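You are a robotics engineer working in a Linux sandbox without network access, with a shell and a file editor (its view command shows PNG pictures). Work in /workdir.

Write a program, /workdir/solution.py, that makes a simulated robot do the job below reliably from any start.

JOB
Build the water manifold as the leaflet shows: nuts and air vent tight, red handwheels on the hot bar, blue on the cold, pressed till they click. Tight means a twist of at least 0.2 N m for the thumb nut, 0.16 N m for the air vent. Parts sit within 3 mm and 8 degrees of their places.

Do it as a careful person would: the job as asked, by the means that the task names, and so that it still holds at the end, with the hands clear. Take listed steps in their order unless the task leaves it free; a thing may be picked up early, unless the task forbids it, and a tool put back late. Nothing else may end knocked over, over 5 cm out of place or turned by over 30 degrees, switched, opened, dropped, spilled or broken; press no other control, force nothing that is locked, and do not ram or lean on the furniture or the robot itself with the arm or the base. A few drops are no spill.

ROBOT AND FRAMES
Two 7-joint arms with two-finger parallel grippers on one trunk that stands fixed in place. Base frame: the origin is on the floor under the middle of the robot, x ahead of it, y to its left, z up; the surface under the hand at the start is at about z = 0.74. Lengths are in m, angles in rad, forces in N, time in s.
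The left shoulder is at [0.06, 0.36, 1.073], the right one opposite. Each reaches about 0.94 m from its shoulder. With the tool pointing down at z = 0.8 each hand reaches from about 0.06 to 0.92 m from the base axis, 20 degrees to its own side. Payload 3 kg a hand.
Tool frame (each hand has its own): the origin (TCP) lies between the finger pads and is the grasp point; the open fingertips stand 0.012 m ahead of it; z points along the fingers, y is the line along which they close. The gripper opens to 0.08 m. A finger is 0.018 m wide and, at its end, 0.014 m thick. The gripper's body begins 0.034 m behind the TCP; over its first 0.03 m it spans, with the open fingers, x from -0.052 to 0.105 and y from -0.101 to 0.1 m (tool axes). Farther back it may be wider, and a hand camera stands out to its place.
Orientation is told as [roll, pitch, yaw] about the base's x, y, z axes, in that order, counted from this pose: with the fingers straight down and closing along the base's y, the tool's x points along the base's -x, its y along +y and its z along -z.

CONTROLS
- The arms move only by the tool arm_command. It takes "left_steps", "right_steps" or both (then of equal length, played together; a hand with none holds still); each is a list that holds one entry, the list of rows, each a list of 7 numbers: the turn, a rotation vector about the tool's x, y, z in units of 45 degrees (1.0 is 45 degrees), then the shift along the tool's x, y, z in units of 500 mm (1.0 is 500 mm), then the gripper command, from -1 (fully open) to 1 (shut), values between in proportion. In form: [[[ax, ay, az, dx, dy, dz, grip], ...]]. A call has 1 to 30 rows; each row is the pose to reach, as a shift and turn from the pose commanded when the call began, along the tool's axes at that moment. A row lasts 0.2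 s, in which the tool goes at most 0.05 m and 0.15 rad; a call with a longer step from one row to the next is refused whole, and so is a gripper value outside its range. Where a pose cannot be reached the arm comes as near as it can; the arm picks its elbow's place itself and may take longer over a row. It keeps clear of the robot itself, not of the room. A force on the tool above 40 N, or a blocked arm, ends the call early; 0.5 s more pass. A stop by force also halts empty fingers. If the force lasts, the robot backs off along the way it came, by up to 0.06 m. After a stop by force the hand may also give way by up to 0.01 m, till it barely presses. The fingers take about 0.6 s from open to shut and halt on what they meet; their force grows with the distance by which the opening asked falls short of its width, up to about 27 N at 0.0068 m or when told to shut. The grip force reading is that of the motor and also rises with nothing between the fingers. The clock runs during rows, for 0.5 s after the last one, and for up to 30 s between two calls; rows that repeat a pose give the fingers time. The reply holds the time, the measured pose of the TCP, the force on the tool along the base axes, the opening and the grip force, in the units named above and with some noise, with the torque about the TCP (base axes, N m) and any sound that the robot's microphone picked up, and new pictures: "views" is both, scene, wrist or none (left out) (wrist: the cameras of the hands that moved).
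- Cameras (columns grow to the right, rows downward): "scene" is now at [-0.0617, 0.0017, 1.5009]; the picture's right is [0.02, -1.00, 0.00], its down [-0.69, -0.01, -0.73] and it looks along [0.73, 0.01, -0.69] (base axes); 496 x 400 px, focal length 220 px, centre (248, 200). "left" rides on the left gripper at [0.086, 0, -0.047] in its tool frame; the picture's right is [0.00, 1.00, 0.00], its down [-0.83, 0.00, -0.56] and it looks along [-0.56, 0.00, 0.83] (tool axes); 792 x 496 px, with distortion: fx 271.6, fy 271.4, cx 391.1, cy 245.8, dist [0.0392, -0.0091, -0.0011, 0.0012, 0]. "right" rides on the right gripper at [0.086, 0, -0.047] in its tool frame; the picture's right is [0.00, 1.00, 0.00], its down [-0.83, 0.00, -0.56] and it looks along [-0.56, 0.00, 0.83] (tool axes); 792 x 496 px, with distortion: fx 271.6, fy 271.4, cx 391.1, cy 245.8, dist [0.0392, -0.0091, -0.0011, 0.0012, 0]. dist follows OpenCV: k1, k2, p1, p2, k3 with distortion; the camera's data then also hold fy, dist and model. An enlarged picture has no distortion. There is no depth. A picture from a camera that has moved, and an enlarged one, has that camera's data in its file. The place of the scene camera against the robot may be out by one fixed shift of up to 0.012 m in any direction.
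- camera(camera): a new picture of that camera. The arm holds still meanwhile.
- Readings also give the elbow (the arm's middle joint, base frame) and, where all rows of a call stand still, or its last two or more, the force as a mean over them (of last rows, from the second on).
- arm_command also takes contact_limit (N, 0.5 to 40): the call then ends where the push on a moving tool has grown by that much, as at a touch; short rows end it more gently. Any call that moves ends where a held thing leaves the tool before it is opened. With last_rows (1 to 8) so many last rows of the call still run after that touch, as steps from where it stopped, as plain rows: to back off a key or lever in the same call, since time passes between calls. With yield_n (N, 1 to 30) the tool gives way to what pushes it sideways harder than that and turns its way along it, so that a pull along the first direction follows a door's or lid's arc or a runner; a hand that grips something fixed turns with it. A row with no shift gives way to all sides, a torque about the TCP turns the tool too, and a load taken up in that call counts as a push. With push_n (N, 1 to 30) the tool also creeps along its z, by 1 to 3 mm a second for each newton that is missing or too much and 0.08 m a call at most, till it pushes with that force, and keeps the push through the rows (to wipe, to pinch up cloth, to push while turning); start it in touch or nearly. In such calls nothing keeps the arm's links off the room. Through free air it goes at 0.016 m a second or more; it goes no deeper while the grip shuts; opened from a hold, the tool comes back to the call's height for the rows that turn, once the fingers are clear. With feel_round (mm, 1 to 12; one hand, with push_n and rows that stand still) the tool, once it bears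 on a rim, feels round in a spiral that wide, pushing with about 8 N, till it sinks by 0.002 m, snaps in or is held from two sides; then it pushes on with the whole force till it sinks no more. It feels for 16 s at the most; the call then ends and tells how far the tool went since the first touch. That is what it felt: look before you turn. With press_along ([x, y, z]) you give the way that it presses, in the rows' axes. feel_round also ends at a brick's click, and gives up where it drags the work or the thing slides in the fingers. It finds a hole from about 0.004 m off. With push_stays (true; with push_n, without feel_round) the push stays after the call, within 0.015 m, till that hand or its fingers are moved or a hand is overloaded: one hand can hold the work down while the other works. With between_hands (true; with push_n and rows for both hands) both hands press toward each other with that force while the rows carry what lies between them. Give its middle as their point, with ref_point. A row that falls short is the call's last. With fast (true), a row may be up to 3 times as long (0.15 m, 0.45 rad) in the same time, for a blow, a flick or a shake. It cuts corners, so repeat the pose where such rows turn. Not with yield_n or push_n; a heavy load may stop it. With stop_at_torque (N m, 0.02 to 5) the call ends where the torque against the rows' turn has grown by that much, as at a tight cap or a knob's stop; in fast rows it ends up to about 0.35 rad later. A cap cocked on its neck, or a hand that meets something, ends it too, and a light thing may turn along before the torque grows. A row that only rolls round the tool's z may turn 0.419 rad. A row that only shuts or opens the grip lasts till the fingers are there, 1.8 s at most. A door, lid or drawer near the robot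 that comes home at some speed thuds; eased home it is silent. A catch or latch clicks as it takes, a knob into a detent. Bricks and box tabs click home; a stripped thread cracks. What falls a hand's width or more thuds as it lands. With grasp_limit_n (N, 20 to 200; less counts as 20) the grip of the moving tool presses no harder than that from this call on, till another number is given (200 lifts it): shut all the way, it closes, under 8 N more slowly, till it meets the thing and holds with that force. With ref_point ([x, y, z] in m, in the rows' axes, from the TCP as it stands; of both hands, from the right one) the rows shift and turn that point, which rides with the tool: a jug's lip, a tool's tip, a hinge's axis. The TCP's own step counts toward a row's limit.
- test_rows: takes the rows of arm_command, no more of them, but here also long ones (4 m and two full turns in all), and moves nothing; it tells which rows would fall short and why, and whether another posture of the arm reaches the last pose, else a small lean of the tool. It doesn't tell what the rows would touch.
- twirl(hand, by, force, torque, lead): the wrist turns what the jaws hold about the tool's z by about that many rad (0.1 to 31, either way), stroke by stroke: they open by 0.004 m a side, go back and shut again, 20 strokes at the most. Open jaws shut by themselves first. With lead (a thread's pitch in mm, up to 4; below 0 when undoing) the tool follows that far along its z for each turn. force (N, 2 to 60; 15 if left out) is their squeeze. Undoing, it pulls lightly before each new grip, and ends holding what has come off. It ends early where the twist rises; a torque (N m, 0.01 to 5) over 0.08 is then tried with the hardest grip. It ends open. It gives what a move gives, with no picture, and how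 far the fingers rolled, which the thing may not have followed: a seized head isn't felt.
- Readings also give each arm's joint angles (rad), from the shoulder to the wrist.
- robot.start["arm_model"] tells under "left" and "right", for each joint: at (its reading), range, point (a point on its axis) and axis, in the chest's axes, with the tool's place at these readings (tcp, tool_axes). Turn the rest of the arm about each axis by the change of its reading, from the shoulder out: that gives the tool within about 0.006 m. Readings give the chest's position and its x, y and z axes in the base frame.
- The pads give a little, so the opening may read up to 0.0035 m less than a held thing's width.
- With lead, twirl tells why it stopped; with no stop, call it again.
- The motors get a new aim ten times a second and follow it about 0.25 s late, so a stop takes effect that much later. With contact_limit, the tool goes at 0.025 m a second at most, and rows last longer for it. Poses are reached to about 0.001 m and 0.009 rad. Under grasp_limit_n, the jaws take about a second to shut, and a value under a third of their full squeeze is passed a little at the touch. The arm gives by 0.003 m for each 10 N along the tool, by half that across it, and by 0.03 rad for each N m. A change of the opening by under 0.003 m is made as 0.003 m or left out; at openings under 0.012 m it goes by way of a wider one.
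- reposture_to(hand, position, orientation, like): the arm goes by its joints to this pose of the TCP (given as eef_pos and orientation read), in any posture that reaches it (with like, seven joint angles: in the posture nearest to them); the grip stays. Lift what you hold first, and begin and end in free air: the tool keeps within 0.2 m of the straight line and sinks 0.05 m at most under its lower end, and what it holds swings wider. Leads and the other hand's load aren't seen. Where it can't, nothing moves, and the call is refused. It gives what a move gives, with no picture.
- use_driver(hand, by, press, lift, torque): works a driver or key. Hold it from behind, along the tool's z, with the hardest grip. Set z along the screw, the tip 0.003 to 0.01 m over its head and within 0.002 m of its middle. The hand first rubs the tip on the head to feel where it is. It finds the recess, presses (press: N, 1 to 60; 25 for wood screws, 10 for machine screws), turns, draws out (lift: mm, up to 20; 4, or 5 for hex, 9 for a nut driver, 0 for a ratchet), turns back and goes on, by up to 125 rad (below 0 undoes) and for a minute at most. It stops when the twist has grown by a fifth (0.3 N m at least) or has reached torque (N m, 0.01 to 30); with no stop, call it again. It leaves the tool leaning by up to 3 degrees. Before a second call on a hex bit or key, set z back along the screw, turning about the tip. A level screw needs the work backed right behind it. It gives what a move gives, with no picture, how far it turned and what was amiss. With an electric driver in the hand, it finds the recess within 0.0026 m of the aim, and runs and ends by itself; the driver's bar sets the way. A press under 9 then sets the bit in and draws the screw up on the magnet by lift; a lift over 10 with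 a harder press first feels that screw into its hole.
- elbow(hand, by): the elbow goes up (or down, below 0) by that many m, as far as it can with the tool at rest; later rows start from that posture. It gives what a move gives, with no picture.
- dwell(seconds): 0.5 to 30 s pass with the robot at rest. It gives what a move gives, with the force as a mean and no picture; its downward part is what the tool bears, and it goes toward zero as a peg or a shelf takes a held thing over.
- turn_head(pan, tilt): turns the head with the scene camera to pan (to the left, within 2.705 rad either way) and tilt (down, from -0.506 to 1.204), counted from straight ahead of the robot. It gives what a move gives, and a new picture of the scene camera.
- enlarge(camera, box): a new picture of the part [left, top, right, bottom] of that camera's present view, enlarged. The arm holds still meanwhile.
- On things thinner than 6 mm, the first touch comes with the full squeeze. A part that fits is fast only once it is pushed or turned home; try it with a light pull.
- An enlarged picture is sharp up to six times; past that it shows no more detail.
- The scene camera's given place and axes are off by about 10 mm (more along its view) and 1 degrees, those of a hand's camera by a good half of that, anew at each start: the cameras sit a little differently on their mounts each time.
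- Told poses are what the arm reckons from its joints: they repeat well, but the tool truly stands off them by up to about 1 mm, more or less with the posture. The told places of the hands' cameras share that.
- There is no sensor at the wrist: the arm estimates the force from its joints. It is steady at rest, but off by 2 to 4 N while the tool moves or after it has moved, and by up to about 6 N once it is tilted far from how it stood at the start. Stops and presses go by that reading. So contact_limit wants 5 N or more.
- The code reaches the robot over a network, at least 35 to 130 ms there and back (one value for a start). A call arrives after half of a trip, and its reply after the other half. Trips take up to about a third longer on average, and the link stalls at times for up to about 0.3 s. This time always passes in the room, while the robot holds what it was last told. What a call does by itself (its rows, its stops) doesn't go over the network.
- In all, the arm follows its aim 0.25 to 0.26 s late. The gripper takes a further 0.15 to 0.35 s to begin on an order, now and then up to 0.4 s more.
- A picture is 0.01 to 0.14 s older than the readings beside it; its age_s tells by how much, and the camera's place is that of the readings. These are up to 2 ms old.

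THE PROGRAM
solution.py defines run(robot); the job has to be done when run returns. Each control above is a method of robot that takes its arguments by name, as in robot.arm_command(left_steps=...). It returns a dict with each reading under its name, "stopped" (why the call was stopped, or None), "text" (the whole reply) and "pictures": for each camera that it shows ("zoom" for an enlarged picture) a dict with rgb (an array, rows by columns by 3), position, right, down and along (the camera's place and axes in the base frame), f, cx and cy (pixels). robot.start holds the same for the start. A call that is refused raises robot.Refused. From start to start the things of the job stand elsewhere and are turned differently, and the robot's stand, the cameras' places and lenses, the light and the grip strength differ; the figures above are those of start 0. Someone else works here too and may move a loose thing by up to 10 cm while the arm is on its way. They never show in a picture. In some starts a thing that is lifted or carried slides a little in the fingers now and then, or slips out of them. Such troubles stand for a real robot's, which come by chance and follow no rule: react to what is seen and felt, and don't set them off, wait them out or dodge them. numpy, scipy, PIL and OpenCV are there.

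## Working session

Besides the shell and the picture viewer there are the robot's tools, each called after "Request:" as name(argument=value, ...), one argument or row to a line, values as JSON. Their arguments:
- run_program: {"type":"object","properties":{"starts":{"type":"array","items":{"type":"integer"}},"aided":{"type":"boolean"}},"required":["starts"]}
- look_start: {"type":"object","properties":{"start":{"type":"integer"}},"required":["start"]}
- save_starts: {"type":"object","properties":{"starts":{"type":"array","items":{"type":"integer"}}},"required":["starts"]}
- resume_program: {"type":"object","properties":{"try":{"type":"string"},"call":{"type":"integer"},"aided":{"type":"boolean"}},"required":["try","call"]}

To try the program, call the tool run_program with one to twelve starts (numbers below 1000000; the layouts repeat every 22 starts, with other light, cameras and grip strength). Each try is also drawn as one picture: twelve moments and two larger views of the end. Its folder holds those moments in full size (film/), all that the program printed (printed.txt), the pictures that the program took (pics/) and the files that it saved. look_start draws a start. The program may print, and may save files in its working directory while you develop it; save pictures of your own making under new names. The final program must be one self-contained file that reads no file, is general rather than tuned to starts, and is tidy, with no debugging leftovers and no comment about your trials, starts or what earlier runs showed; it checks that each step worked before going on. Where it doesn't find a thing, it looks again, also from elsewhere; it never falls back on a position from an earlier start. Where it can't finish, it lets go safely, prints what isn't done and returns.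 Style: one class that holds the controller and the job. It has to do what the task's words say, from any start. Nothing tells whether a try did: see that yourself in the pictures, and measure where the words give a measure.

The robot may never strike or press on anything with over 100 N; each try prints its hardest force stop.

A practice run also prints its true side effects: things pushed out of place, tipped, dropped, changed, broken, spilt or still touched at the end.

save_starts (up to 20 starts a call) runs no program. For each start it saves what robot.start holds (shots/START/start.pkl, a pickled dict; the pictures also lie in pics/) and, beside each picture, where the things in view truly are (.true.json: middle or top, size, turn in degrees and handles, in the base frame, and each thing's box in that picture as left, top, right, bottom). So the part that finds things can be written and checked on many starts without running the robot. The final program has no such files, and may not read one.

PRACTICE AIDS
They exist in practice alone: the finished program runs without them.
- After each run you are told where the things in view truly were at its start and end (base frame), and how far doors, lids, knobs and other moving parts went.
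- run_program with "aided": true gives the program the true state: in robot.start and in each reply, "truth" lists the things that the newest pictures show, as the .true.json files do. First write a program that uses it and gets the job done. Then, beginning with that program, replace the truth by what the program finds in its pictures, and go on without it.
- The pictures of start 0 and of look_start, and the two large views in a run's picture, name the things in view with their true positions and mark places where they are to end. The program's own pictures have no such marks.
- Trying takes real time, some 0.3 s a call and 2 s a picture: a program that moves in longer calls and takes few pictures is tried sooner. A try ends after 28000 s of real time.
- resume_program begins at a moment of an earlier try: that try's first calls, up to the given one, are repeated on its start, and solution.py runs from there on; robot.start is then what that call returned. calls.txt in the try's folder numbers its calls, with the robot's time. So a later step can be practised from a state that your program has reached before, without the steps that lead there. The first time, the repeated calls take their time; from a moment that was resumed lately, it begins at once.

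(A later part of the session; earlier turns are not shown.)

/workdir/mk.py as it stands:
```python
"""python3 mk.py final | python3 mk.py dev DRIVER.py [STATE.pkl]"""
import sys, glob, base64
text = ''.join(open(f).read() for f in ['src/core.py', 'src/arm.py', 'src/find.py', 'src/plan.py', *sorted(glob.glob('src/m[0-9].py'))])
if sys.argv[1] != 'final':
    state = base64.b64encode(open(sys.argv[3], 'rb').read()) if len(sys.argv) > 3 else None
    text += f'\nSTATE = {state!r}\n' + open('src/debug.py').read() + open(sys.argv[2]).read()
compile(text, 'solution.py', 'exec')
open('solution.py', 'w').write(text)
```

```bash
cd /workdir && cat src/m3.py src/m4.py
```

```text
    # ------------------------------------------------------------ handling

    def pick(self, leg):
        """Measures where a part is, comes down on it and takes it in the planned grip."""
        hand, part = leg.hand, leg.part
        self.loose = [each for each in self.loose if each is not part]
        self.last_place = part.pose[:3, 3]
        seen = self.inspect(hand, part.kind, part.pose, leg.start)
        tool = seen @ inverse(part.pose) @ leg.start
        self.opening[hand] = leg.grip.opening
        self.travel(hand, raised(tool, 0.035))
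        view = self.look(hand, surroundings(part.kind, seen, 6 * MM))
        if gap(self.confirm(view, part.kind, seen, screens(self.assembly())), seen) > 3 * MM:
            raise RuntimeError(f"the {part.kind} has moved")
        self.move(hand, tool, step=0.005, contact_limit=10)
        if np.linalg.norm((self.tool(hand) - tool)[:3, 3]) > 3 * MM:
            self.misses.append(leg)
            raise RuntimeError(f"the fingers met something on the way down to the {part.kind}")
        self.set_jaws(hand, 0.0)
        if not self.holds(leg):
            self.misses.append(leg)
            raise RuntimeError(f"the {part.kind} is not between the fingers")
        leg.hold = inverse(self.tool(hand)) @ tool @ inverse(leg.grip.pose)
        leg.hold[1, 3] -= (leg.hold @ leg.grip.pose)[1, 3]
        self.held = leg
        self.check_hold()

    def holds(self, leg):
        return leg.grip.widths[0] < self.width(leg.hand) < leg.grip.widths[1]

    def check_hold(self):
        """Looks where the part now sits between the fingers; tells whether it is seen there."""
        hand, kind, hold = self.held.hand, self.held.part.kind, self.held.hold
        view = self.look(hand, surroundings(kind, self.tool(hand) @ hold, 8 * MM))
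        slack = np.array([1.5 * MM, 0.3 * MM, MM, 0, 0.02, 0])
        trials = [fit([view], SHAPES[kind], view.hand @ hold, wider * slack, pivot=view.hand) for wider in (1, 3)]
        pose, support = trials[int(trials[1][1] > trials[0][1] + 0.1)]
        seen = inverse(view.hand) @ pose
        # Along the line of sight the camera judges poorly, so a small shift is taken for a slide downward.
        down, ray = -view.hand[2, :3], unit(hold[:3, 3] - self.mount[hand][:3, 3])
        slide, depth = np.linalg.lstsq(np.c_[down, ray], (seen - hold)[:3, 3], rcond=None)[0]
        swing = Rotation.from_matrix((seen @ inverse(hold))[:3, :3]).magnitude() * extent(kind) / 2
        if support > 0.45 and (abs(depth) > 3.5 * MM or swing > 2 * MM):
            self.held.hold = seen
        elif support > 0.45 and abs(slide) > 1.5 * MM:
            self.held.hold = frame(slide * down) @ hold
        return support > 0.45

    def aim(self):
        """The tool pose that puts the held part at its goal."""
        return self.held.end @ inverse(self.held.grip.pose) @ inverse(self.held.hold)

    def haul(self, height):
        """Carries the held part to this height over its goal."""
        hand = self.held.hand
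        self.go(hand, raised(self.tool(hand), 0.018), step=0.006, rest=0)
        target = raised(self.aim(), height)
        self.go(hand, *carry_path(self.held, self.tool(hand), target, self.heights(), self.board), target)

    def lower(self, hand, target, limit=10):
        """Comes down till something bears the load; gives the height left over the target."""
        self.move(hand, raised(target, -0.004), step=0.002, rest=0, contact_limit=limit)
        return self.tool(hand)[2, 3] - target[2, 3]

    def ease_off(self, hand):
        """Takes the load off a hand that is pressing down."""
        self.move(hand, raised(self.tool(hand), max(self.state[f"{hand}_force"][2], 0) * 0.5 * MM), step=0.004)

    def release(self):
        leg, self.held = self.held, None
        self.set_jaws(leg.hand, leg.grip.opening)
        self.rise(leg.hand)

    def set_down(self):
        """Puts the held part on the table at its goal."""
        leg = self.held
        self.haul(0.014)
        self.check_hold()
        self.lower(leg.hand, at_height(self.aim(), min(self.aim()[2, 3], leg.end[2, 3])), 6)
        self.last_place = leg.goal[:3, 3]
        if not leg.part.fallen:
            self.loose.append(thing(leg.part.kind, leg.goal))
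        self.release()

    def fetch(self, job, coming=()):
        """Moves a part about until it can go straight to its seat; gives that last leg."""
        for _ in range(7):
            self.locate(job)
            leg = self.plan(job, coming)
            if leg is None:
                self.make_room(job)
            elif leg.last:
                return leg
            else:
                self.pick(leg)
                self.set_down()
        raise RuntimeError(f"the {job.kind} could not be brought within reach")

    def make_room(self, job):
        """Draws the board away from a part that has fallen close behind it."""
        places = [carry(inverse(self.board), middle_of(each.kind, each.pose)) for each in self.loose if each.fallen]
        if not any(place[1] > 0.09 for place in places) or self.board[0, 3] < BOARD_X - 0.03:
            raise RuntimeError(f"no hand can bring the {job.name} to its place")
        self.draw_board(BOARD_X - 0.05)

    def draw_board(self, x):
        """Draws the board this near, by its studs or by the nuts on them."""
        hooks, drawn = {}, {}
        for hand, along in STUDS.items():
            radius = 0.0135 if any(job.name == f"{hand} nut" for job in self.done) else 0.004
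            stud = carry(self.board, (along * MM, 0, 0.078))
            leaning = [frame(stud, turn(-lean * Y) @ tool_axes(SIDE[hand] * np.pi / 2)) for lean in np.arange(5) / 10]
            hooks[hand] = next((pose for pose in leaning if spare_reach(hand, pose) > 0.005), leaning[-1])
            drawn[hand] = frame((x - 0.011, *stud[1:]), hooks[hand][:3, :3])
            self.opening[hand] = 2 * (radius + 0.011)
        self.move_both({hand: at_height(pose, TRAVEL) for hand, pose in hooks.items()})
        if self.move_both(hooks, step=0.005, contact_limit=10):
            self.move_both(drawn, step=0.006)
            self.move_both({hand: frame(0.008 * X) @ self.tool(hand) for hand in SIDE})
        self.move_both({hand: at_height(self.tool(hand), TRAVEL) for hand in SIDE})
        self.loose = [each for each in self.loose if not each.fallen]
        self.find_board()


    # ------------------------------------------------------------ fitting

    def find_seat(self, job, leg):
        """Measures what is to take the part, and sets the leg's end right by it."""
        host = self.board @ job.host_pose
        if job.host == "board":
            self.take_turn(leg.hand)
            self.opening[leg.hand] = FULL_OPENING
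            self.travel(leg.hand, raised(leg.end, 0.06))
            view = self.look(leg.hand, surroundings("board", host, 6 * MM))
            seen = self.confirm(view, "board", host, screens(self.assembly()[1:]))
        else:
            seen = self.inspect(leg.hand, job.host, host, leg.end)
        leg.end, leg.goal = (seen @ inverse(host) @ pose for pose in (leg.end, leg.goal))

    def push(self, hand, home, force, until=lambda: False):
        """Pushes straight down in short steps, each of which takes out the arm's sideways give."""
        for _ in range(24):
            if until() or self.state[f"{hand}_force"][2] > force or self.tool(hand)[2, 3] < home[2, 3] - 3 * MM:
                break
            self.move(hand, at_height(home, self.tool(hand)[2, 3] - 2.5 * MM), step=1.3 * MM, rest=0)
        return self.tool(hand)[2, 3] - home[2, 3]

    def jiggle(self, hand, sway):
        """Rubs the held part round on what it rests on, so that it can slip in."""
        here, narrow = self.tool(hand), self.held.part.kind not in ROUND
        ways = np.array([unit(here[:3, 0] * [1, 1, 0]), here[:3, 1] * (0.4 if narrow else 1)])
        shifts = [sway * min(k / 3, 1, (24 - k) / 3) * np.array([np.cos(0.6 * k), np.sin(0.6 * k)]) @ ways
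                  for k in range(1, 25)]
        self.play({hand: [frame(shift - 3 * MM * Z) @ here for shift in shifts]})

    def enter(self, job):
        """Lowers the held part until it has entered what takes it; gives the height left."""
        hand, (meets, rests) = self.held.hand, np.multiply(ENTRY[job.kind], MM)
        for sway in (0, 1.5 * MM, 2.5 * MM):
            if not self.check_hold():
                raise RuntimeError(f"the {job.kind} is not seen between the fingers")
            home = self.aim()
            if sway:
                self.jiggle(hand, sway)
                home[:2, 3] = self.tool(hand)[:2, 3]
            else:
                self.line_up(hand, raised(home, meets + 0.005))
            left = self.lower(hand, home)
            if not self.holds(self.held) or left < -3 * MM:
                raise RuntimeError(f"the {job.kind} has missed its seat")
            if left < rests:
                return left
        raise RuntimeError(f"the {job.kind} does not go in")

    def set_in(self, job):
        """Brings a part to its seat and enters it there."""
        leg = self.fetch(job)
        self.find_seat(job, leg)
        self.pick(leg)
        self.haul(ENTRY[job.kind][0] * MM + 0.008)
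        self.clicked = False
        leg.left = self.enter(job)
        hand, leg.home, self.entered = leg.hand, self.aim(), leg
        if job.kind in THREADS:
            self.held = None
            return
        if job.kind == "insert":
            self.push(hand, leg.home, 13, lambda: self.tool(hand)[2, 3] - leg.home[2, 3] < 9 * MM)
        elif job.kind in ROUND:
            self.push(hand, leg.home, 20, lambda: self.clicked)
        self.ease_off(hand)
        self.release()

    def screw_tight(self, kind):
        leg, hand, (lead, torque) = self.entered, self.entered.hand, THREADS[kind]
        if self.opening[hand]:
            self.take_turn(hand)
            self.opening[hand] = leg.grip.opening
            self.travel(hand, raised(leg.home, 0.035))
            self.lower(hand, raised(leg.home, leg.left + 0.004))
        for by in (31, 31, 31, 12, 12):
            reply = self.call("twirl", hand=hand, by=by, force=28, torque=torque, lead=lead)
            self.opening[hand] = self.width(hand)
            leg.left = max(leg.left - reply["fingers rolled"] / (2 * np.pi) * lead * MM, 0)
            if "rose to the torque" in reply["text"]:
                break
            self.move(hand, frame(leg.home[:3, 3] + leg.left * Z, self.tool(hand)[:3, :3]))
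        else:
            self.unwind(hand)
            raise RuntimeError(f"the {kind} does not come tight")
        self.call("twirl", hand=hand, by=1.5, force=28, torque=torque, lead=lead)
        self.unwind(hand)

    def unwind(self, hand):
        """Opens the jaws, rolls the wrist back from the end of its range and goes up."""
        self.set_jaws(hand, self.entered.grip.opening)
        way = -SIDE[hand] * np.sign(self.state[f"{hand}_joint angles"][6] + np.pi / 4)
        here = self.tool(hand)
        self.play({hand: [frame(here[:3, 3], turn(way * 0.12 * k * Z) @ here[:3, :3]) for k in range(1, 8)]})
        self.rise(hand)

    def press(self, kind, force):
        """Sets the fingertips on the entered part and presses with this force; gives its height over its seat."""
        hand, tips = self.entered.hand, self.entered.goal[:3, 3] + (FACES[kind] + 12) * MM * Z
        home = frame(tips, tool_axes(attitude(hand, self.entered.home)[1]))
        if spare_reach(hand, home) < 0:
            hand = max(SIDE, key=lambda hand: -gap(home, frame(shoulder(hand))))
            home = frame(tips, tool_axes(bearing(hand, tips) + 0.3 * SIDE[hand]))
        self.take_turn(hand)
        self.opening[hand] = 0.012
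        self.travel(hand, raised(home, 0.02))
        self.line_up(hand, raised(home, 0.02))
        self.lower(hand, home, 6)
        left = self.push(hand, home, force, lambda: self.clicked)
        self.ease_off(hand)
        self.rise(hand)
        return left

    def fasten(self, job):
        """Screws or presses the entered part home, and feels that it is there."""
        if job.kind in THREADS:
            self.screw_tight(job.kind)
            self.entered.left = self.press(job.kind, 0)
            if abs(self.entered.left) > 2.5 * MM:
                raise RuntimeError(f"the {job.kind} is not down on its seat")
        elif job.kind in FACES:
            for force in (27, 33):
                if self.clicked or abs(self.press(job.kind, force)) < (2 if job.kind == "insert" else 0.8) * MM:
                    return
            if not self.clicked:
                self.entered, self.last_place = None, self.entered.goal[:3, 3]
                raise RuntimeError(f"the {job.kind} does not go home")

    def install(self, job):
        if job is TASKS[0]:  # its nipple may be in the way of the hand that takes the cold bar
            self.fetch(TASKS[1], [thing(job.kind, self.board @ job.seat)])
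        if not self.entered:
            self.set_in(job)
        self.fasten(job)
        self.done.append(job)
        self.entered, self.last_place, self.misses = None, None, []

    # ------------------------------------------------------------ the whole job

    def let_go(self):
        """Gets both hands up and empty."""
        if leg := self.held:
            self.set_jaws(leg.hand, 0.0)
            if self.width(leg.hand) < 3 * MM:
                self.held, self.last_place = None, self.tool(leg.hand)[:3, 3]
            elif not self.holds(leg) and gap(self.tool(leg.hand), leg.start) < 0.01:
                self.lower(leg.hand, at_height(self.tool(leg.hand), leg.start[2, 3]), 6)
                self.release()
            else:
                self.put_aside()
        for hand in SIDE:
            if self.tool(hand)[2, 3] < TRAVEL - 0.005:
                self.set_jaws(hand, np.clip(self.width(hand) + 0.006, 0.012, FULL_OPENING))
                self.rise(hand)

    def put_aside(self):
        """Sets the held part down on a free spot, or else where it was taken from."""
        leg = self.held
        if not self.holds(leg):  # it hangs by its upper end
            leg.hold = frame(0.018 * Z) @ leg.hold
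        legs = (each for lying in (False, True) for each in routes_to_table([leg], self.heights(), lying))
        self.held = next(legs, amended(leg, end=leg.start, goal=leg.part.pose))
        self.set_down()

    def attempt(self, step, *arguments):
        """Carries out a step; where something goes wrong, takes stock and begins the step anew."""
        for tries in range(ATTEMPTS):
            try:
                if tries:
                    self.let_go()
                    self.loose = [each for each in self.loose if not each.fallen]
                    self.find_board()
                return step(*arguments)
            except RuntimeError as trouble:
                print(f"Trouble: {trouble}.")
        raise RuntimeError("it keeps going wrong")

    def set_up(self):
        if max(carry(self.board, np.outer(list(STUDS.values()), X) * MM)[:, 0]) > BOARD_X + 0.015:
            self.draw_board(BOARD_X)
        else:
            self.find_board()
        if abs(self.board[0, 3] - BOARD_X) > 0.02:
            raise RuntimeError("the mounting board is not within easy reach")
        self.find_leaflet()
        for lookout in LOOKOUTS[:2]:
            self.survey(self.overview(*lookout))

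    def withdraw(self):
        for _ in range(ATTEMPTS):
            try:
                self.let_go()
                for hand in SIDE:
                    self.park(hand)
                return
            except RuntimeError as trouble:
                print(f"Trouble: {trouble}.")

    def build(self):
        try:
            for hand in SIDE:
                self.calibrate(hand)
            self.attempt(self.set_up)
            for job in TASKS:
                self.attempt(self.install, job)
            print("The manifold is built.")
        except RuntimeError as trouble:
            print(f"Stopped, since {trouble}. Not done: {', '.join(job.name for job in TASKS[len(self.done):])}.")
        self.withdraw()


def run(robot):
    ManifoldBuilder(robot).build()
```

```bash
cd /workdir && cat src/plan.py; cat dev/d_all.py src/debug.py
```

```text
# ---------------------------------------------------------------- room to move

BOARD_X = 0.70  # how far out both hands work with ease
RELIEF_SIZE = (330, FLOOR_PLAN.shape[1])


def cells(points):
    places = np.rint((points[:, :2] - FLOOR_PLAN[0, 0, :2]) / CELL).astype(np.int32)
    return places.clip(0, np.array(RELIEF_SIZE, np.int32) - 1)


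def widened(heights, margin):
    size = 2 * round(margin / CELL) + 1
    return cv2.dilate(heights, cv2.getStructuringElement(cv2.MORPH_ELLIPSE, (size, size)))


def relief(things):
    """The height of the highest thing over each cell of the table."""
    heights = np.full(RELIEF_SIZE, TABLE, np.float32)
    solids = [carry(each.pose, solid) for each in things for solid in SHAPES[each.kind].solids]
    for solid in sorted(solids, key=lambda solid: solid[:, 2].max()):
        cv2.fillConvexPoly(heights, cv2.convexHull(cells(solid)[:, ::-1].copy()), float(solid[:, 2].max()))
    return widened(heights, CELL)


def headroom(heights, points):
    return np.min(points[:, 2] - heights[tuple(cells(points).T)])


@functools.lru_cache
def hand_points(opening):
    points = skin(PALM.solids + fingers_shape(opening).solids, 6 * MM)
    return points[points[:, 2] > -0.08]


@functools.lru_cache
def part_points(kind):
    return skin(SHAPES[kind].solids, 12 * MM)


def free_spots(kind, axes, heights, near):
    """Poses on the table with room for a part that is turned in one of these ways, nearest first."""
    crowded = widened(heights, 0.015 if kind in ROUND else 0.006)
    front = 0.6 if kind in ROUND else 0.56
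    places = FLOOR_PLAN[50:180:8, 130:630:8].reshape(-1, 3) + TABLE * Z
    poses = [resting(kind, way, np.zeros(3)) for way in axes]
    for place in places[np.linalg.norm(places - near, axis=1).argsort()]:
        for pose in poses:
            area = carry(pose, part_points(kind)) + place
            if crowded[tuple(cells(area).T)].max() < TABLE + MM and front < area[:, 0].min() < area[:, 0].max() < 0.97:
                yield frame(place) @ pose


# ---------------------------------------------------------------- grips

def grips(height, short, width, opening, pitches=(0,), x=0, axes=UPRIGHT):
    """Ways to hold a part at a point on it (mm), with the tool pitched about the line along which the fingers close.

    The TCP stays short of that point, the more so where the corners of the fingertips lead."""
    return [SimpleNamespace(widths=np.add(width, (-5, 2)) * MM, opening=opening * MM,
                            pose=frame(np.array([x, 0, height]) * MM, axes @ turn(way * Z) @ tool_axes(0, pitch))
                            @ frame(-(short + 3 * abs(np.sin(2 * pitch))) * MM * Z))
            for pitch in pitches for way in ((0, np.pi) if x else (0,))]


TILTS = (0, 0.15, 0.3, 0.45, 0.6, 0.72)
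ALL_ROUND = sorted(np.arange(-19, 21) * np.pi / 20, key=abs)
BAR = (grips(15.5, 6.5, 32, 54, x=20.5) + grips(15.5, 6.5, 32, 43, TILTS[:2], x=20.5),
       grips(28, 8.5, 32, 46, TILTS[:3], x=17) + grips(16, 8, 32, 50, TILTS[:3], x=30, axes=TOPPLED.T)
       + [grip for way in (1, -1) for grip in grips(42, 3.5, 26.6, 37, ALL_ROUND[:21], axes=turn(way * np.pi / 2 * Z))])
HANDWHEEL = (grips(8.5, 6.5, 33, 47, TILTS[:4]) + grips(8.5, 6.5, 33, 40, TILTS[:4]),
             grips(8.5, 6.5, 33, 46, ALL_ROUND) + grips(7.5, 9.5, 33, 46, [0.78]) + grips(11, 8, 33, 40, TILTS))
# For each kind of part, the grips in which it can be fitted, and further ones that only serve to move or turn it.
GRIPS = {
    "hot bar": BAR, "cold bar": BAR, "red wheel": HANDWHEEL, "blue wheel": HANDWHEEL,
    "clamp": (grips(12, 3.5, 24, 42, TILTS[:3]) + grips(12, 3.5, 24, 32),
              grips(15, 7, 24, 34, TILTS) + grips(12, 5, 24, 34, TILTS, x=30)),
    "nut": (grips(8.7, 5.8, 27, 42) + grips(8.7, 5.8, 27, 34), grips(6.9, 8.2, 27, 40, ALL_ROUND)),
    "vent": (grips(26, 6, 28, 44) + grips(26, 6, 28, 36), grips(31, 5, 28, 41, ALL_ROUND)),
    "insert": (grips(19.5, 8, 22.6, 35, TILTS[:4]),
               grips(19.5, 8, 22.6, 35, TILTS[4:]) + grips(19.5, 5, 22.6, 35, ALL_ROUND)
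               + grips(37, 3.5, 8, 24, (0, -0.3, -0.52, -0.62, -0.72, -0.8))),
}
# A part that is being turned over may be let go with a lean from which it rights itself.
LEANS = {"insert": (0, 0.08, 0.15, 0.24), "vent": (0, 0.08, 0.16, 0.3), "nut": (0, 0.15, 0.32, 0.42),
         "red wheel": (0, 0.15, 0.32, 0.42), "blue wheel": (0, 0.15, 0.32, 0.42),
         "hot bar": (0, 0.3), "cold bar": (0, 0.3), "clamp": (0,)}
SPINS = [frame(axes=turn(step * np.pi / 12 * Z)) for step in range(24)]


def grasp(hand, kind, pose, grip, heights, lean=0.0):
    """The best tool pose that holds a part in this grip, in reach and clear of other things, or None.

    The part may be spun in any way that leaves it the same, and it is leant over by the given angle."""
    options, leaning = [], frame(axes=turn(lean * grip.pose[:3, 1]))
    for spin in SPINS if kind in ROUND else SPINS[::12 if kind == "clamp" else 24]:
        part = pose @ spin @ leaning
        tool = part @ grip.pose
        if tool[2, 2] > -0.69 or abs(tool[2, 1]) > 0.3 or spare_reach(hand, tool) < 0:
            continue
        if lean:
            tool = raised(tool, (footing(kind, pose) - footing(kind, part))[2])
        points = carry(tool, hand_points(grip.opening))
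        if headroom(heights, points) > 1.5 * MM:
            tight = min(headroom(heights, points + 4 * MM * way) for way in (X, -X, Y, -Y)) < MM
            cost = abs(roll(hand, tool) - 0.3) + 10 * tight + 20 * abs(tool[2, 1]) + 3 * (1 + tool[2, 2]) + 30 * lean
            options.append(SimpleNamespace(tool=tool, cost=cost))
    return min(options, key=lambda option: option.cost, default=None)


def amended(record, **changes):
    return SimpleNamespace(**{**vars(record), **changes})


def takes(part, ways, heights):
    """The hands and grips with which a part can be taken up, the best first."""
    hands = sorted(SIDE, key=lambda hand: -SIDE[hand] * part.pose[1, 3])
    for (rank, grip), hand in itertools.product(enumerate(ways), hands):
        start = grasp(hand, part.kind, part.pose, grip, heights)
        if start and not any(np.allclose(grip.pose, failed.pose, atol=MM) for failed in part.failed_grips):
            yield SimpleNamespace(part=part, hand=hand, grip=grip, start=start.tool, lean=0.0,
                                  cost=start.cost + 0.2 * rank)


def route(starts, goal, heights):
    """The first of these takes that also suits the goal, with the tool's pose there, or None."""
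    for take in starts:
        end = grasp(take.hand, take.part.kind, goal, take.grip, heights, take.lean)
        if end:
            return amended(take, cost=take.cost + end.cost, end=end.tool, goal=goal)
    return None


def routes_to_table(starts, heights, lying=False):
    """Routes on which a part comes to rest on a free spot of the table nearby."""
    kind, pose = starts[0].part.kind, starts[0].part.pose
    near, bare = footing(kind, pose), relief([])
    if kind in ROUND:
        near[0] = BOARD_X
        ways = [turn(angle * Z) @ LYING for angle in (np.pi, 2.4, -2.4, 0)] if lying else [UPRIGHT]
    elif lying:
        ways = [turn(step * np.pi / 2 * Z) @ TOPPLED for step in range(4)]
    else:
        ways = [turn(angle * Z) for angle in (heading(pose[:3, 0]), 0, np.pi / 2)]
    samples = {hand: [resting(kind, way, np.array([x, 0.3 * side, TABLE])) for way in ways for x in (0.55, 0.75)]
               for hand, side in SIDE.items()}
    starts, others = [], starts
    for lean in LEANS[kind]:
        fits = [any(grasp(take.hand, kind, spot, take.grip, bare, lean) for spot in samples[take.hand])
                for take in others]
        starts += [amended(take, lean=lean) for take in itertools.compress(others, fits)]
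        others = [take for take, fitting in zip(others, fits) if not fitting]
    spots = itertools.islice(free_spots(kind, ways, heights, near), 300 if starts else 0)
    return filter(None, (route(starts, spot, heights) for spot in spots))


def first_leg(part, seat, now, later, stops):
    """The first leg of a part's way to its seat, with so many stops on the table, or None.

    now and later are the heights of the other things at this leg's start and for all that follows."""
    fitting, spare = GRIPS[part.kind]
    if not stops:
        return route(takes(part, fitting, later), seat, later)
    starts = list(takes(part, fitting + spare, now))
    options = []
    for leg in routes_to_table(starts, later, lying=stops > 1) if starts else ():
        onward = first_leg(thing(part.kind, leg.goal), seat, later, later, stops - 1)
        if onward:
            leg.cost += onward.cost + 5 * gap(part.pose, leg.goal)
            options.append(leg)
        if len(options) == (10 if stops == 1 else 1):
            break
    return min(options, key=lambda leg: leg.cost, default=None)


def scoop(part, heights):
    """A route that takes a fallen part out of a tight place into the open, gripped whichever way the hand fits."""
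    foot, size = footing(part.kind, part.pose), extent(part.kind) / MM
    height = (middle_of(part.kind, part.pose) - foot)[2] / MM
    ways = grips(height, max(8, 15 - height), (10, size + 4), size + 12, sorted(np.arange(-4, 11) * 0.075, key=abs))
    starts = list(takes(amended(part, pose=frame(foot)), ways, heights))
    crowded = np.maximum(heights, widened(np.where(heights > TABLE + 0.03, heights, 0), 0.08))
    legs = itertools.islice(routes_to_table(starts, crowded), 30) if starts else ()
    leg = min(legs, key=lambda leg: leg.cost, default=None)
    return leg and amended(leg, part=part)


def detours(kind, start, end, board):
    """Ways to carry a part, as lists of stations: small parts go round the manifold, bars come in along their seat.

    A bar may first be drawn back, for room to turn in."""
    def station(place):
        return frame((*place[:2], start[2, 3]), end[:3, :3])

    if kind.endswith("bar"):
        first = [frame(-way * X) @ start for way in (0.03, 0.06, 0.09, 0.12)]
        second = [station(end[:3, 3] + board[:3, :3] @ (x, y, 0))
                  for x in (-0.26, -0.2, 0.2, 0.26) for y in (-0.025, 0, 0.025)]
    else:
        first = map(station, carry(board, oblong((-190, 220), (-120, 120), 0) * MM))
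        second = [station(end[:3, 3] + 0.055 * turn(step * np.pi / 4 * Z) @ board[:3, 0]) for step in range(8)]
    return [[stop for stop in stops if stop is not None] + [station(end[:3, 3])]
            for stops in itertools.product([None, *first], [None, *second])]


def fall_risk(kind, places, board):
    """How bad it would be if a part fell at each of these places: at the edge, from high up, into the manifold."""
    if kind.endswith("bar"):
        return (1 + 20 * np.exp((FRONT - places[:, 0]) / 0.04)) * np.exp((places[:, 2] - TABLE) / 0.03)
    outside = np.abs(carry(inverse(board), places)[:, :2] - (0.016, 0)) - (0.15, 0.05)
    return 1 + 9 * np.exp(-np.linalg.norm(outside.clip(0), axis=1) / 0.035) + 6 * (places[:, 0] < 0.6)


def carry_path(leg, start, end, heights, board):
    """Tool poses that take the held part low over the table, on the way where a fall would do least harm."""
    hand, kind, load = leg.hand, leg.part.kind, carry(leg.hold, part_points(leg.part.kind))
    heights, points = widened(heights, 0.01), np.vstack([hand_points(0.035), load])
    options = []
    for stations in detours(kind, start, end, board):
        poses = [start]
        for station in stations:
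            poses += path(hand, poses[-1], station, row_count(hand, poses[-1], station, 0.02))
        bottoms = np.array([carry(pose, load)[:, 2].min() for pose in poses]) - TABLE
        lifts = np.maximum([0.012 - headroom(heights, carry(pose, points)) for pose in poses], 0.025 - bottoms)
        lifts[[0, -1]] = np.maximum(lifts[[0, -1]], [0, end[2, 3] - start[2, 3]])
        lifts = np.minimum(np.maximum.accumulate(lifts), np.maximum.accumulate(lifts[::-1])[::-1])
        apart = np.abs(np.subtract.outer(*[np.arange(len(lifts))] * 2))
        lifts = (lifts - 0.03 * np.maximum(apart - 1, 0)).max(1)
        poses = [raised(pose, lift) for pose, lift in zip(poses, lifts)]
        places = np.array([pose[:3, 3] for pose in (start, *poses)])
        harm = fall_risk(kind, places[1:], board) * (0.05 + bottoms + lifts)
        cost = harm @ np.linalg.norm(np.diff(places, axis=0), axis=1)
        options.append((cost + 100 * sum(max(0.002 - spare_reach(hand, pose), 0) for pose in poses[2:-2]), poses))
    return min(options, key=lambda option: option[0])[1]
def run(robot):
    b = begin(robot)
    try:
        if STATE:
            for job in TASKS[len(b.done):]: b.attempt(b.install, job)
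            b.withdraw()
        else:
            b.build()
    except Exception:
        snap(b, 'crash'); print(traceback.format_exc()[-700:])
import pickle, base64, traceback, time
np.set_printoptions(precision=4, suppress=True, linewidth=200)
LOG = open('log.txt', 'w'); CALLS = [0]; PICS = [0]; QUIET = [0]
M = ManifoldBuilder
def log(*a):
    print(f'[{CALLS[0]}]', *a, file=LOG, flush=True)
_call = M.call
def call(self, control, **k):
    r = _call(self, control, **k); CALLS[0] += 1
    h = k.get('hand') or ('left' if 'left_steps' in k else 'right')
    if control not in ('camera', 'enlarge'):
        o = {a: b for a, b in k.items() if not a.endswith('_steps')}
        extra = [l for l in r['text'].splitlines() if not l.startswith(('left_', 'right_', 'time_s', 'chest', 'head', 'left joints', 'right joints'))]
        log(control, h, o, 'pos', self.tool(h)[:3, 3], 'w', r[h + '_width'], 'g', r[h + '_grip_force'], 'F', r[h + '_force'], 'T', r[h + '_ft_torque'], '|', ' '.join(extra))
    return r
M.call = call
def snap(self, name):
    d = {k: v for k, v in vars(self).items() if k not in ('robot', 'state', 'pictures') and not callable(v)}
    pickle.dump(dict(d, calls=CALLS[0], pictures={h: dict(f=p['f'], cx=p['cx'], cy=p['cy']) for h, p in self.pictures.items()}), open(f'state_{CALLS[0]:04d}_{name}.pkl', 'wb'))
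def begin(robot):
    b = M(robot)
    if STATE:
        b.__dict__.update(pickle.loads(base64.b64decode(STATE))); CALLS[0] = b.calls
        b.done = [j for j in TASKS if j.name in [d.name for d in b.done]]
        for p in b.pictures.values(): p['rgb'] = np.zeros((496, 792, 3), np.uint8)
    return b
def keep(view, name):
    d = {k: v for k, v in vars(view).items() if k not in ('tint', 'blockers', 'rgb')}
    d['png'] = cv2.imencode('.png', view.rgb)[1]
    pickle.dump(d, open(f'view_{name}.pkl', 'wb'))
def overlay(view, body, p, blockers=()):
    im = view.rgb.copy()
    for q in project(view, outline(view, body, p, blockers)[0][::4]): cv2.circle(im, tuple((q * 8).astype(int)), 6, (0, 255, 0), -1, cv2.LINE_AA, 3)
    PICS[0] += 1; cv2.imwrite(f'fit_{CALLS[0]:04d}_{PICS[0]}.jpg', im[..., ::-1])
def quiet(f, *a, **k):
    QUIET[0] += 1
    try: return f(*a, **k)
    finally: QUIET[0] -= 1
_fit = fit
def fit(views, body, pose, slack, blockers=(), pivot=None):
    p, s = _fit(views, body, pose, slack, blockers, pivot)
    if not QUIET[0]:
        overlay(views[0], body, p, blockers)
        log('  fit', [k for k, v in SHAPES.items() if v is body][0], p[:3, 3], 'd', ((p - pose)[:3, 3] * 1e3).round(2), 'turn', Rotation.from_matrix((p @ inverse(pose))[:3, :3]).as_rotvec().round(3), 'sup', round(float(s), 2))
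    return p, s
_spot = spot_things
def spot_things(view, *a):
    f = quiet(_spot, view, *a); keep(view, f'{CALLS[0]:04d}')
    log('  spotted', [(t.kind, *t.pose[:2, 3].round(3).tolist()) for t in f]); return f
_strays = strays
def strays(view, kind, *a):
    g = quiet(_strays, view, kind, *a); keep(view, f'stray{CALLS[0]:04d}')
    log('  strays', kind, [(middle_of(kind, ps[0]).round(3).tolist(), ps[0][:3, 2].round(1).tolist(), len(ps)) for ps in g[:4]]); return g
_recognise = recognise
def recognise(views, kind, guesses, blockers):
    p, s = quiet(_recognise, views, kind, guesses, blockers)
    for i, v in enumerate(views): overlay(v, SHAPES[kind], p, blockers); keep(v, f'close{CALLS[0]:04d}_{i}')
    pickle.dump((kind, guesses), open(f'guess{CALLS[0]:04d}.pkl', 'wb'))
    log('  recognised', kind, middle_of(kind, p), p[:3, 2].round(2), 'foot', round(1e3 * (footing(kind, p)[2] - TABLE), 1), 'sup', round(float(s), 2)); return p, s
def traced(name, tell):
    f = getattr(M, name)
    def g(self, *a, **k):
        r = f(self, *a, **k); log('>', name, *tell(self, r, *a)); return r
    setattr(M, name, g)
def pitch_of(h, p): return round(float(attitude(h, p)[0] @ turn(attitude(h, p)[1] * Z) @ -Y), 2), round(float(roll(h, p)), 2)
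traced('plan', lambda b, l, job, *a: (job.name, 'NONE') if not l else (job.name, l.hand, 'grip', ([g is l.grip for g in sum(GRIPS[job.kind], [])] + [True]).index(True), l.part.pose[:3, 3], pitch_of(l.hand, l.start), pitch_of(l.hand, l.end), 'cost', round(l.cost, 1), 'LAST' if l.last else l.goal[:3, 3]))
traced('lower', lambda b, r, *a: (round(r * 1e3, 1),))
traced('enter', lambda b, r, job: (job.name, round(r * 1e3, 1)))
traced('press', lambda b, r, kind, force: (kind, round(r * 1e3, 1), b.clicked))
traced('find_leaflet', lambda b, r: (b.leaflet.pose[:2, 3], round(heading(b.leaflet.pose[:3, 0]), 2)))
traced('jiggle', lambda b, r, *a: ())
_install = M.install
def install(self, job):
    log('=====', job.name)
    if not self.entered: snap(self, job.name.replace(' ', '_'))
    try: return _install(self, job)
    except RuntimeError as e:
        log('TROUBLE', e); snap(self, 'trouble'); raise
M.install = install
```

```bash
cd /workdir && python3 mk.py dev dev/d_all.py && cat dev/lg.sh dev/sum.sh dev/d_inject.py dev/d_inj_bars.py; df -h /workdir | tail -1; du -sh runs
```

```text
#!/bin/bash
# lg.sh RUN FROM TO
awk -v a=${2:-0} -v b=${3:-99999} '{n=substr($1,2,length($1)-2)+0; if(n>=a&&n<=b) print}' runs/${1%/}/log.txt | sed -e 's/arm_command/ac/' -e 's/ {}//' -e 's/ T \[[^]]*\]//' -e 's/ | *$//' | cut -c1-${W:-250}
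#!/bin/bash
# sum.sh RUN... : drops and outcomes
for r in "$@"; do echo "== $r"; grep -E "DROP|RECOVERED|LOST|CRASH|TRUTH|TROUBLE" $r/log.txt | grep -v "injected drop" | awk '/TRUTH/{if(t)next; t=1} /DROP/{t=0} {print}' | sed -e 's/TROUBLE the .* hand was stopped on its way (stopped in row [0-9]* ([a-z ]*)/STOP/' | cut -c1-${W:-110} | awk '{k=$0; sub(/^\[[0-9]*\] /,"",k); if(k!=p) printf "%s%s", (/DROP/?"\n":" | "), $0; p=k} END{print ""}'; done
RNG = [None]; FAKE = []
PROB = {'hot bar': 0.7, 'cold bar': 0.7, 'clamp': 0.3, 'nut': 0.3, 'vent': 0.4}
_haul = M.haul
def haul(self, height):
    leg, rng = self.held, RNG[0]; kind = leg.part.kind; hand = leg.hand
    if not leg.last or DROPPED[0] or rng.random() > PROB.get(kind, 0.45):
        return _haul(self, height)
    DROPPED[0] = True
    self.go(hand, raised(self.tool(hand), 0.018), step=0.006, rest=0)
    here = self.tool(hand); target = raised(self.aim(), height)
    poses = [here]
    for p in carry_path(leg, here, target, self.heights(), self.board) + [target]:
        poses += path(hand, poses[-1], p, row_count(hand, poses[-1], p, 0.04))
    poses = poses[1:] + poses[-1:] * 4
    k = int(rng.integers(len(poses) // 3, len(poses) - 4)); first = max(k - 12, 0)
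    if first: self.play({hand: poses[:first]})
    here = poses[first - 1] if first else here
    self.call('arm_command', **{hand + '_steps': [[row(here, q, 0.0 if first + i < k - 2 else self.width(hand) + 0.008) for i, q in enumerate(poses[first:k + 3])]]})
    log('DROP', kind, k, len(poses), 'at', (carry(inverse(self.board), poses[k][:3, 3]) * 1e3).round())
    self.opening[hand] = self.width(hand); self.rise(hand)
    raise RuntimeError('injected drop')
M.haul = haul
DROPPED = [False]
_hunt = M.hunt
def hunt(self, view, job):
    word = {'hot bar': 'hot', 'cold bar': 'cold'}.get(job.kind, job.kind.split()[0])
    log('TRUTH', [((carry(inverse(self.board), t['centre']) * 1e3).round().tolist(), t['yaw'], t['tilt']) for t in self.state.get('truth', []) if word in t['name'] and all(np.linalg.norm(middle_of(e.kind, e.pose) - t['centre']) > 0.008 for e in self.assembly() + self.loose)])
    return _hunt(self, view, job)
M.hunt = hunt
ATTEMPTS = 4
def run(robot):
    b = begin(robot); RNG[0] = np.random.default_rng(int(robot.start['left_eef_pos'][0] * 1e5))
    try:
        for hand in SIDE: b.calibrate(hand)
        b.attempt(b.set_up)
        for job in TASKS:
            DROPPED[0] = False
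            if job.host == 'insert' and any(np.allclose(f.seat[:2, 3], job.seat[:2, 3]) for f in FAKE): continue
            try:
                b.attempt(b.install, job)
                if DROPPED[0]: log('RECOVERED', job.name)
            except RuntimeError:
                log('LOST', job.name); FAKE.append(job)
                if job.kind in ('hot bar', 'cold bar', 'clamp'): break
                b.let_go(); STOCK[job.kind] -= 1; b.entered = b.last_place = None; b.misses = []
                b.loose = [t for t in b.loose if not t.fallen]
        b.withdraw()
    except Exception:
        snap(b, 'crash'); log('CRASH', traceback.format_exc()[-700:].replace('\n', ' / '))
RNG = [None]; FAKE = []
PROB = {'hot bar': 1, 'cold bar': 1, 'clamp': 1}
_haul = M.haul
def haul(self, height):
    leg, rng = self.held, RNG[0]; kind = leg.part.kind; hand = leg.hand
    if not leg.last or DROPPED[0] or rng.random() > PROB.get(kind, 0.45):
        return _haul(self, height)
    DROPPED[0] = True
    self.go(hand, raised(self.tool(hand), 0.018), step=0.006, rest=0)
    here = self.tool(hand); target = raised(self.aim(), height)
    poses = [here]
    for p in carry_path(leg, here, target, self.heights(), self.board) + [target]:
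        poses += path(hand, poses[-1], p, row_count(hand, poses[-1], p, 0.04))
    poses = poses[1:] + poses[-1:] * 4
    k = int(rng.integers(len(poses) // 3, len(poses) - 4)); first = max(k - 12, 0)
    if first: self.play({hand: poses[:first]})
    here = poses[first - 1] if first else here
    self.call('arm_command', **{hand + '_steps': [[row(here, q, 0.0 if first + i < k - 2 else self.width(hand) + 0.008) for i, q in enumerate(poses[first:k + 3])]]})
    log('DROP', kind, k, len(poses), 'at', (carry(inverse(self.board), poses[k][:3, 3]) * 1e3).round())
    self.opening[hand] = self.width(hand); self.rise(hand)
    raise RuntimeError('injected drop')
M.haul = haul
DROPPED = [False]
_hunt = M.hunt
def hunt(self, view, job):
    word = {'hot bar': 'hot', 'cold bar': 'cold'}.get(job.kind, job.kind.split()[0])
    log('TRUTH', [((carry(inverse(self.board), t['centre']) * 1e3).round().tolist(), t['yaw'], t['tilt']) for t in self.state.get('truth', []) if word in t['name'] and all(np.linalg.norm(middle_of(e.kind, e.pose) - t['centre']) > 0.008 for e in self.assembly() + self.loose)])
    return _hunt(self, view, job)
M.hunt = hunt
ATTEMPTS = 3
def run(robot):
    b = begin(robot); RNG[0] = np.random.default_rng(int(robot.start['left_eef_pos'][0] * 1e5))
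    try:
        for hand in SIDE: b.calibrate(hand)
        b.attempt(b.set_up)
        for job in TASKS[:3]:
            DROPPED[0] = False
            if job.host == 'insert' and any(np.allclose(f.seat[:2, 3], job.seat[:2, 3]) for f in FAKE): continue
            try:
                b.attempt(b.install, job)
                if DROPPED[0]: log('RECOVERED', job.name)
            except RuntimeError:
                log('LOST', job.name); FAKE.append(job)
                if job.kind in ('hot bar', 'cold bar', 'clamp'): break
                b.let_go(); STOCK[job.kind] -= 1; b.entered = b.last_place = None; b.misses = []
                b.loose = [t for t in b.loose if not t.fallen]
        b.withdraw()
    except Exception:
        snap(b, 'crash'); log('CRASH', traceback.format_exc()[-700:].replace('\n', ' / '))
/dev/vda        252G  7.6G   74G  10% /
6.1G	runs
```

Request:
run_program(
  starts=[7],
)

```text
start 7: the program ran to its end; ended at 1488 s after 646 calls; force stops 0; side effects: none; picture: runs/031_start7/film.png
truly, at the start (base frame, m): manifold mounting board middle [0.793, 0.041, 0.782], turned -91.0 degrees; hot manifold bar middle [0.827, 0.28, 0.763], turned -4.0 degrees; valve insert middle [0.78, 0.467, 0.763], turned -73.0 degrees; valve insert middle [0.794, 0.419, 0.763], turned -73.0 degrees; valve insert middle [0.808, 0.372, 0.763], turned -73.0 degrees; cold manifold bar middle [0.739, -0.181, 0.763], turned 2.0 degrees; valve insert middle [0.828, 0.482, 0.763], turned -73.0 degrees; valve insert middle [0.842, 0.434, 0.763], turned -73.0 degrees; valve insert middle [0.856, 0.386, 0.763], turned -73.0 degrees; clamp bar middle [0.72, 0.42, 0.749], turned 0.0 degrees; clamp bar middle [0.65, 0.459, 0.749],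 turned 7.0 degrees; red handwheel middle [0.884, -0.286, 0.748], turned -98.0 degrees; red handwheel middle [0.734, -0.308, 0.748], turned -93.0 degrees; red handwheel middle [0.818, -0.395, 0.748], turned -75.0 degrees; blue handwheel middle [0.81, -0.261, 0.748], turned -84.0 degrees; blue handwheel middle [0.886, -0.344, 0.748], turned -96.0 degrees
truly, at the end (base frame, m): manifold mounting board middle [0.704, 0.042, 0.782], turned -89.0 degrees; hot manifold bar middle [0.745, 0.043, 0.787], turned -89.0 degrees; valve insert middle [0.754, 0.119, 0.817], turned -119.0 degrees; valve insert middle [0.755, 0.059, 0.817], turned -120.0 degrees; valve insert middle [0.755, -0.001, 0.817], turned -104.0 degrees; cold manifold bar middle [0.645, 0.041, 0.787], turned -89.0 degrees; valve insert middle [0.654, 0.118, 0.817], turned -119.0 degrees; valve insert middle [0.654, 0.058, 0.817], turned -134.0 degrees; valve insert middle [0.655, -0.002, 0.817], turned -104.0 degrees; clamp bar middle [0.706, -0.046, 0.797], turned -89.0 degrees; clamp bar middle [0.702, 0.163, 0.797], turned -89.0 degrees; red handwheel middle [0.755, -0.001, 0.836], turned -52.0 degrees; red handwheel middle [0.754, 0.119, 0.836], turned -61.0 degrees; red handwheel middle [0.755, 0.059, 0.836], turned -29.0 degrees; blue handwheel middle [0.654, 0.058, 0.836], turned -39.0 degrees; blue handwheel middle [0.655, -0.002, 0.836], turned -50.0 degrees
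The manifold is built.
```

View /workdir/runs/031_start7/film.png

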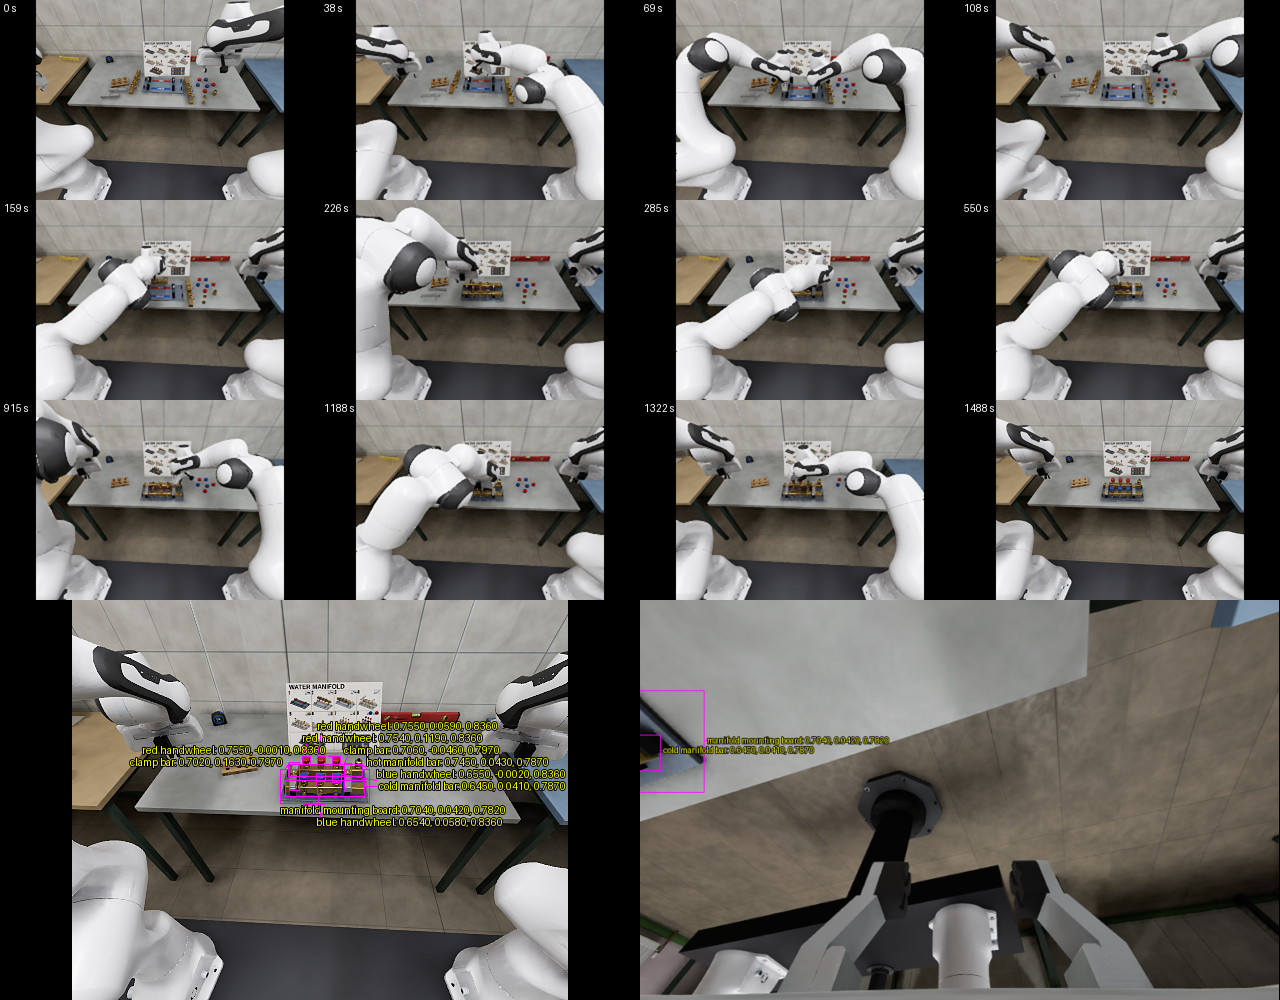

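```bash
cd /workdir; grep -E "find_leaflet|TROUBLE|> plan" runs/031_start7/log.txt | cut -c1-170 | head -40; ls runs/031_start7/film | head -20
```

```text
[52] > find_leaflet [0.9291 0.0032] 0.03
[60] > plan cold bar right grip 4 [ 0.7218 -0.1723  0.7399] (0.15, 0.23) (0.15, 0.28) cost 3.8 [ 0.6955 -0.1745  0.74  ]
[75] > plan cold bar right grip 4 [ 0.696  -0.1738  0.7398] (0.15, 0.28) (0.15, 2.15) cost 2.7 LAST
[78] > plan hot bar left grip 1 [0.8114 0.2896 0.7398] (0.0, 3.16) (0.0, 2.02) cost 4.8 LAST
[101] > plan cold bar right grip 4 [ 0.6963 -0.1737  0.7399] (0.15, 0.28) (0.15, 2.15) cost 2.7 LAST
[123] > plan left clamp left grip 0 [0.6496 0.4594 0.7401] (0.0, 1.52) (0.0, 0.31) cost 1.2 LAST
[143] > plan right clamp left grip 0 [0.72   0.4196 0.7401] (0.0, 1.48) (0.0, 0.58) cost 1.5 LAST
[164] > plan left nut right grip 0 [ 0.6054 -0.2741  0.7399] (0.0, 0.42) (0.0, 0.02) cost 1.3 [ 0.616 -0.2    0.74 ]
[179] > plan left nut left grip 0 [ 0.616  -0.1999  0.7399] (0.0, -0.26) (0.0, 0.31) cost 0.6 LAST
[214] > plan right nut right grip 0 [ 0.6681 -0.2938  0.7398] (0.0, 0.37) (0.0, 0.18) cost 0.2 LAST
[243] > plan air vent right grip 0 [ 0.7032 -0.3761  0.7399] (0.0, 0.24) (0.0, 0.35) cost 0.1 LAST
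[271] > plan left hot insert left grip 0 [0.7795 0.4668 0.742 ] (0.0, 0.67) (0.0, 0.35) cost 0.4 LAST
[307] > plan middle hot insert left grip 0 [0.7938 0.4189 0.742 ] (0.0, 0.74) (0.0, 0.42) cost 0.6 LAST
[340] > plan right hot insert left grip 0 [0.8079 0.371  0.7419] (0.0, 0.28) (0.0, 0.23) cost 0.1 LAST
[379] > plan left cold insert left grip 0 [0.8275 0.4816 0.742 ] (0.0, 0.66) (0.0, 0.4) cost 0.5 LAST
[417] > plan middle cold insert left grip 0 [0.842  0.4335 0.742 ] (0.0, 0.72) (0.0, 0.22) cost 0.5 LAST
[453] > plan right cold insert left grip 1 [0.8563 0.3855 0.7419] (0.15, 0.26) (0.15, 0.3) cost 0.3 LAST
[490] > plan left red handwheel right grip 2 [ 0.7338 -0.3077  0.7399] (0.3, 0.34) (0.3, 0.33) cost 0.7 LAST
[514] > plan middle red handwheel right grip 1 [ 0.818  -0.3954  0.7399] (0.15, 0.22) (0.15, 0.0) cost 0.6 LAST
[541] > plan right red handwheel right grip 2 [ 0.8834 -0.2855  0.7399] (0.3, 0.35) (0.3, -0.06) cost 11.1 LAST
[568] > plan left blue handwheel right grip 0 [ 0.797  -0.3367  0.7399] (0.0, 0.29) (0.0, 0.4) cost 0.1 LAST
[594] > plan middle blue handwheel right grip 0 [ 0.8097 -0.2608  0.7399] (0.0, 0.39) (0.0, 0.07) cost 0.3 LAST
[624] > plan right blue handwheel right grip 2 [ 0.8857 -0.3444  0.7399] (0.3, 0.28) (0.3, 0.0) cost 1.0 LAST
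00_0s.png
01_38s.png
02_69s.png
03_108s.png
04_159s.png
05_226s.png
06_285s.png
07_550s.png
08_915s.png
09_1188s.png
10_1322s.png
11_1488s.png
```

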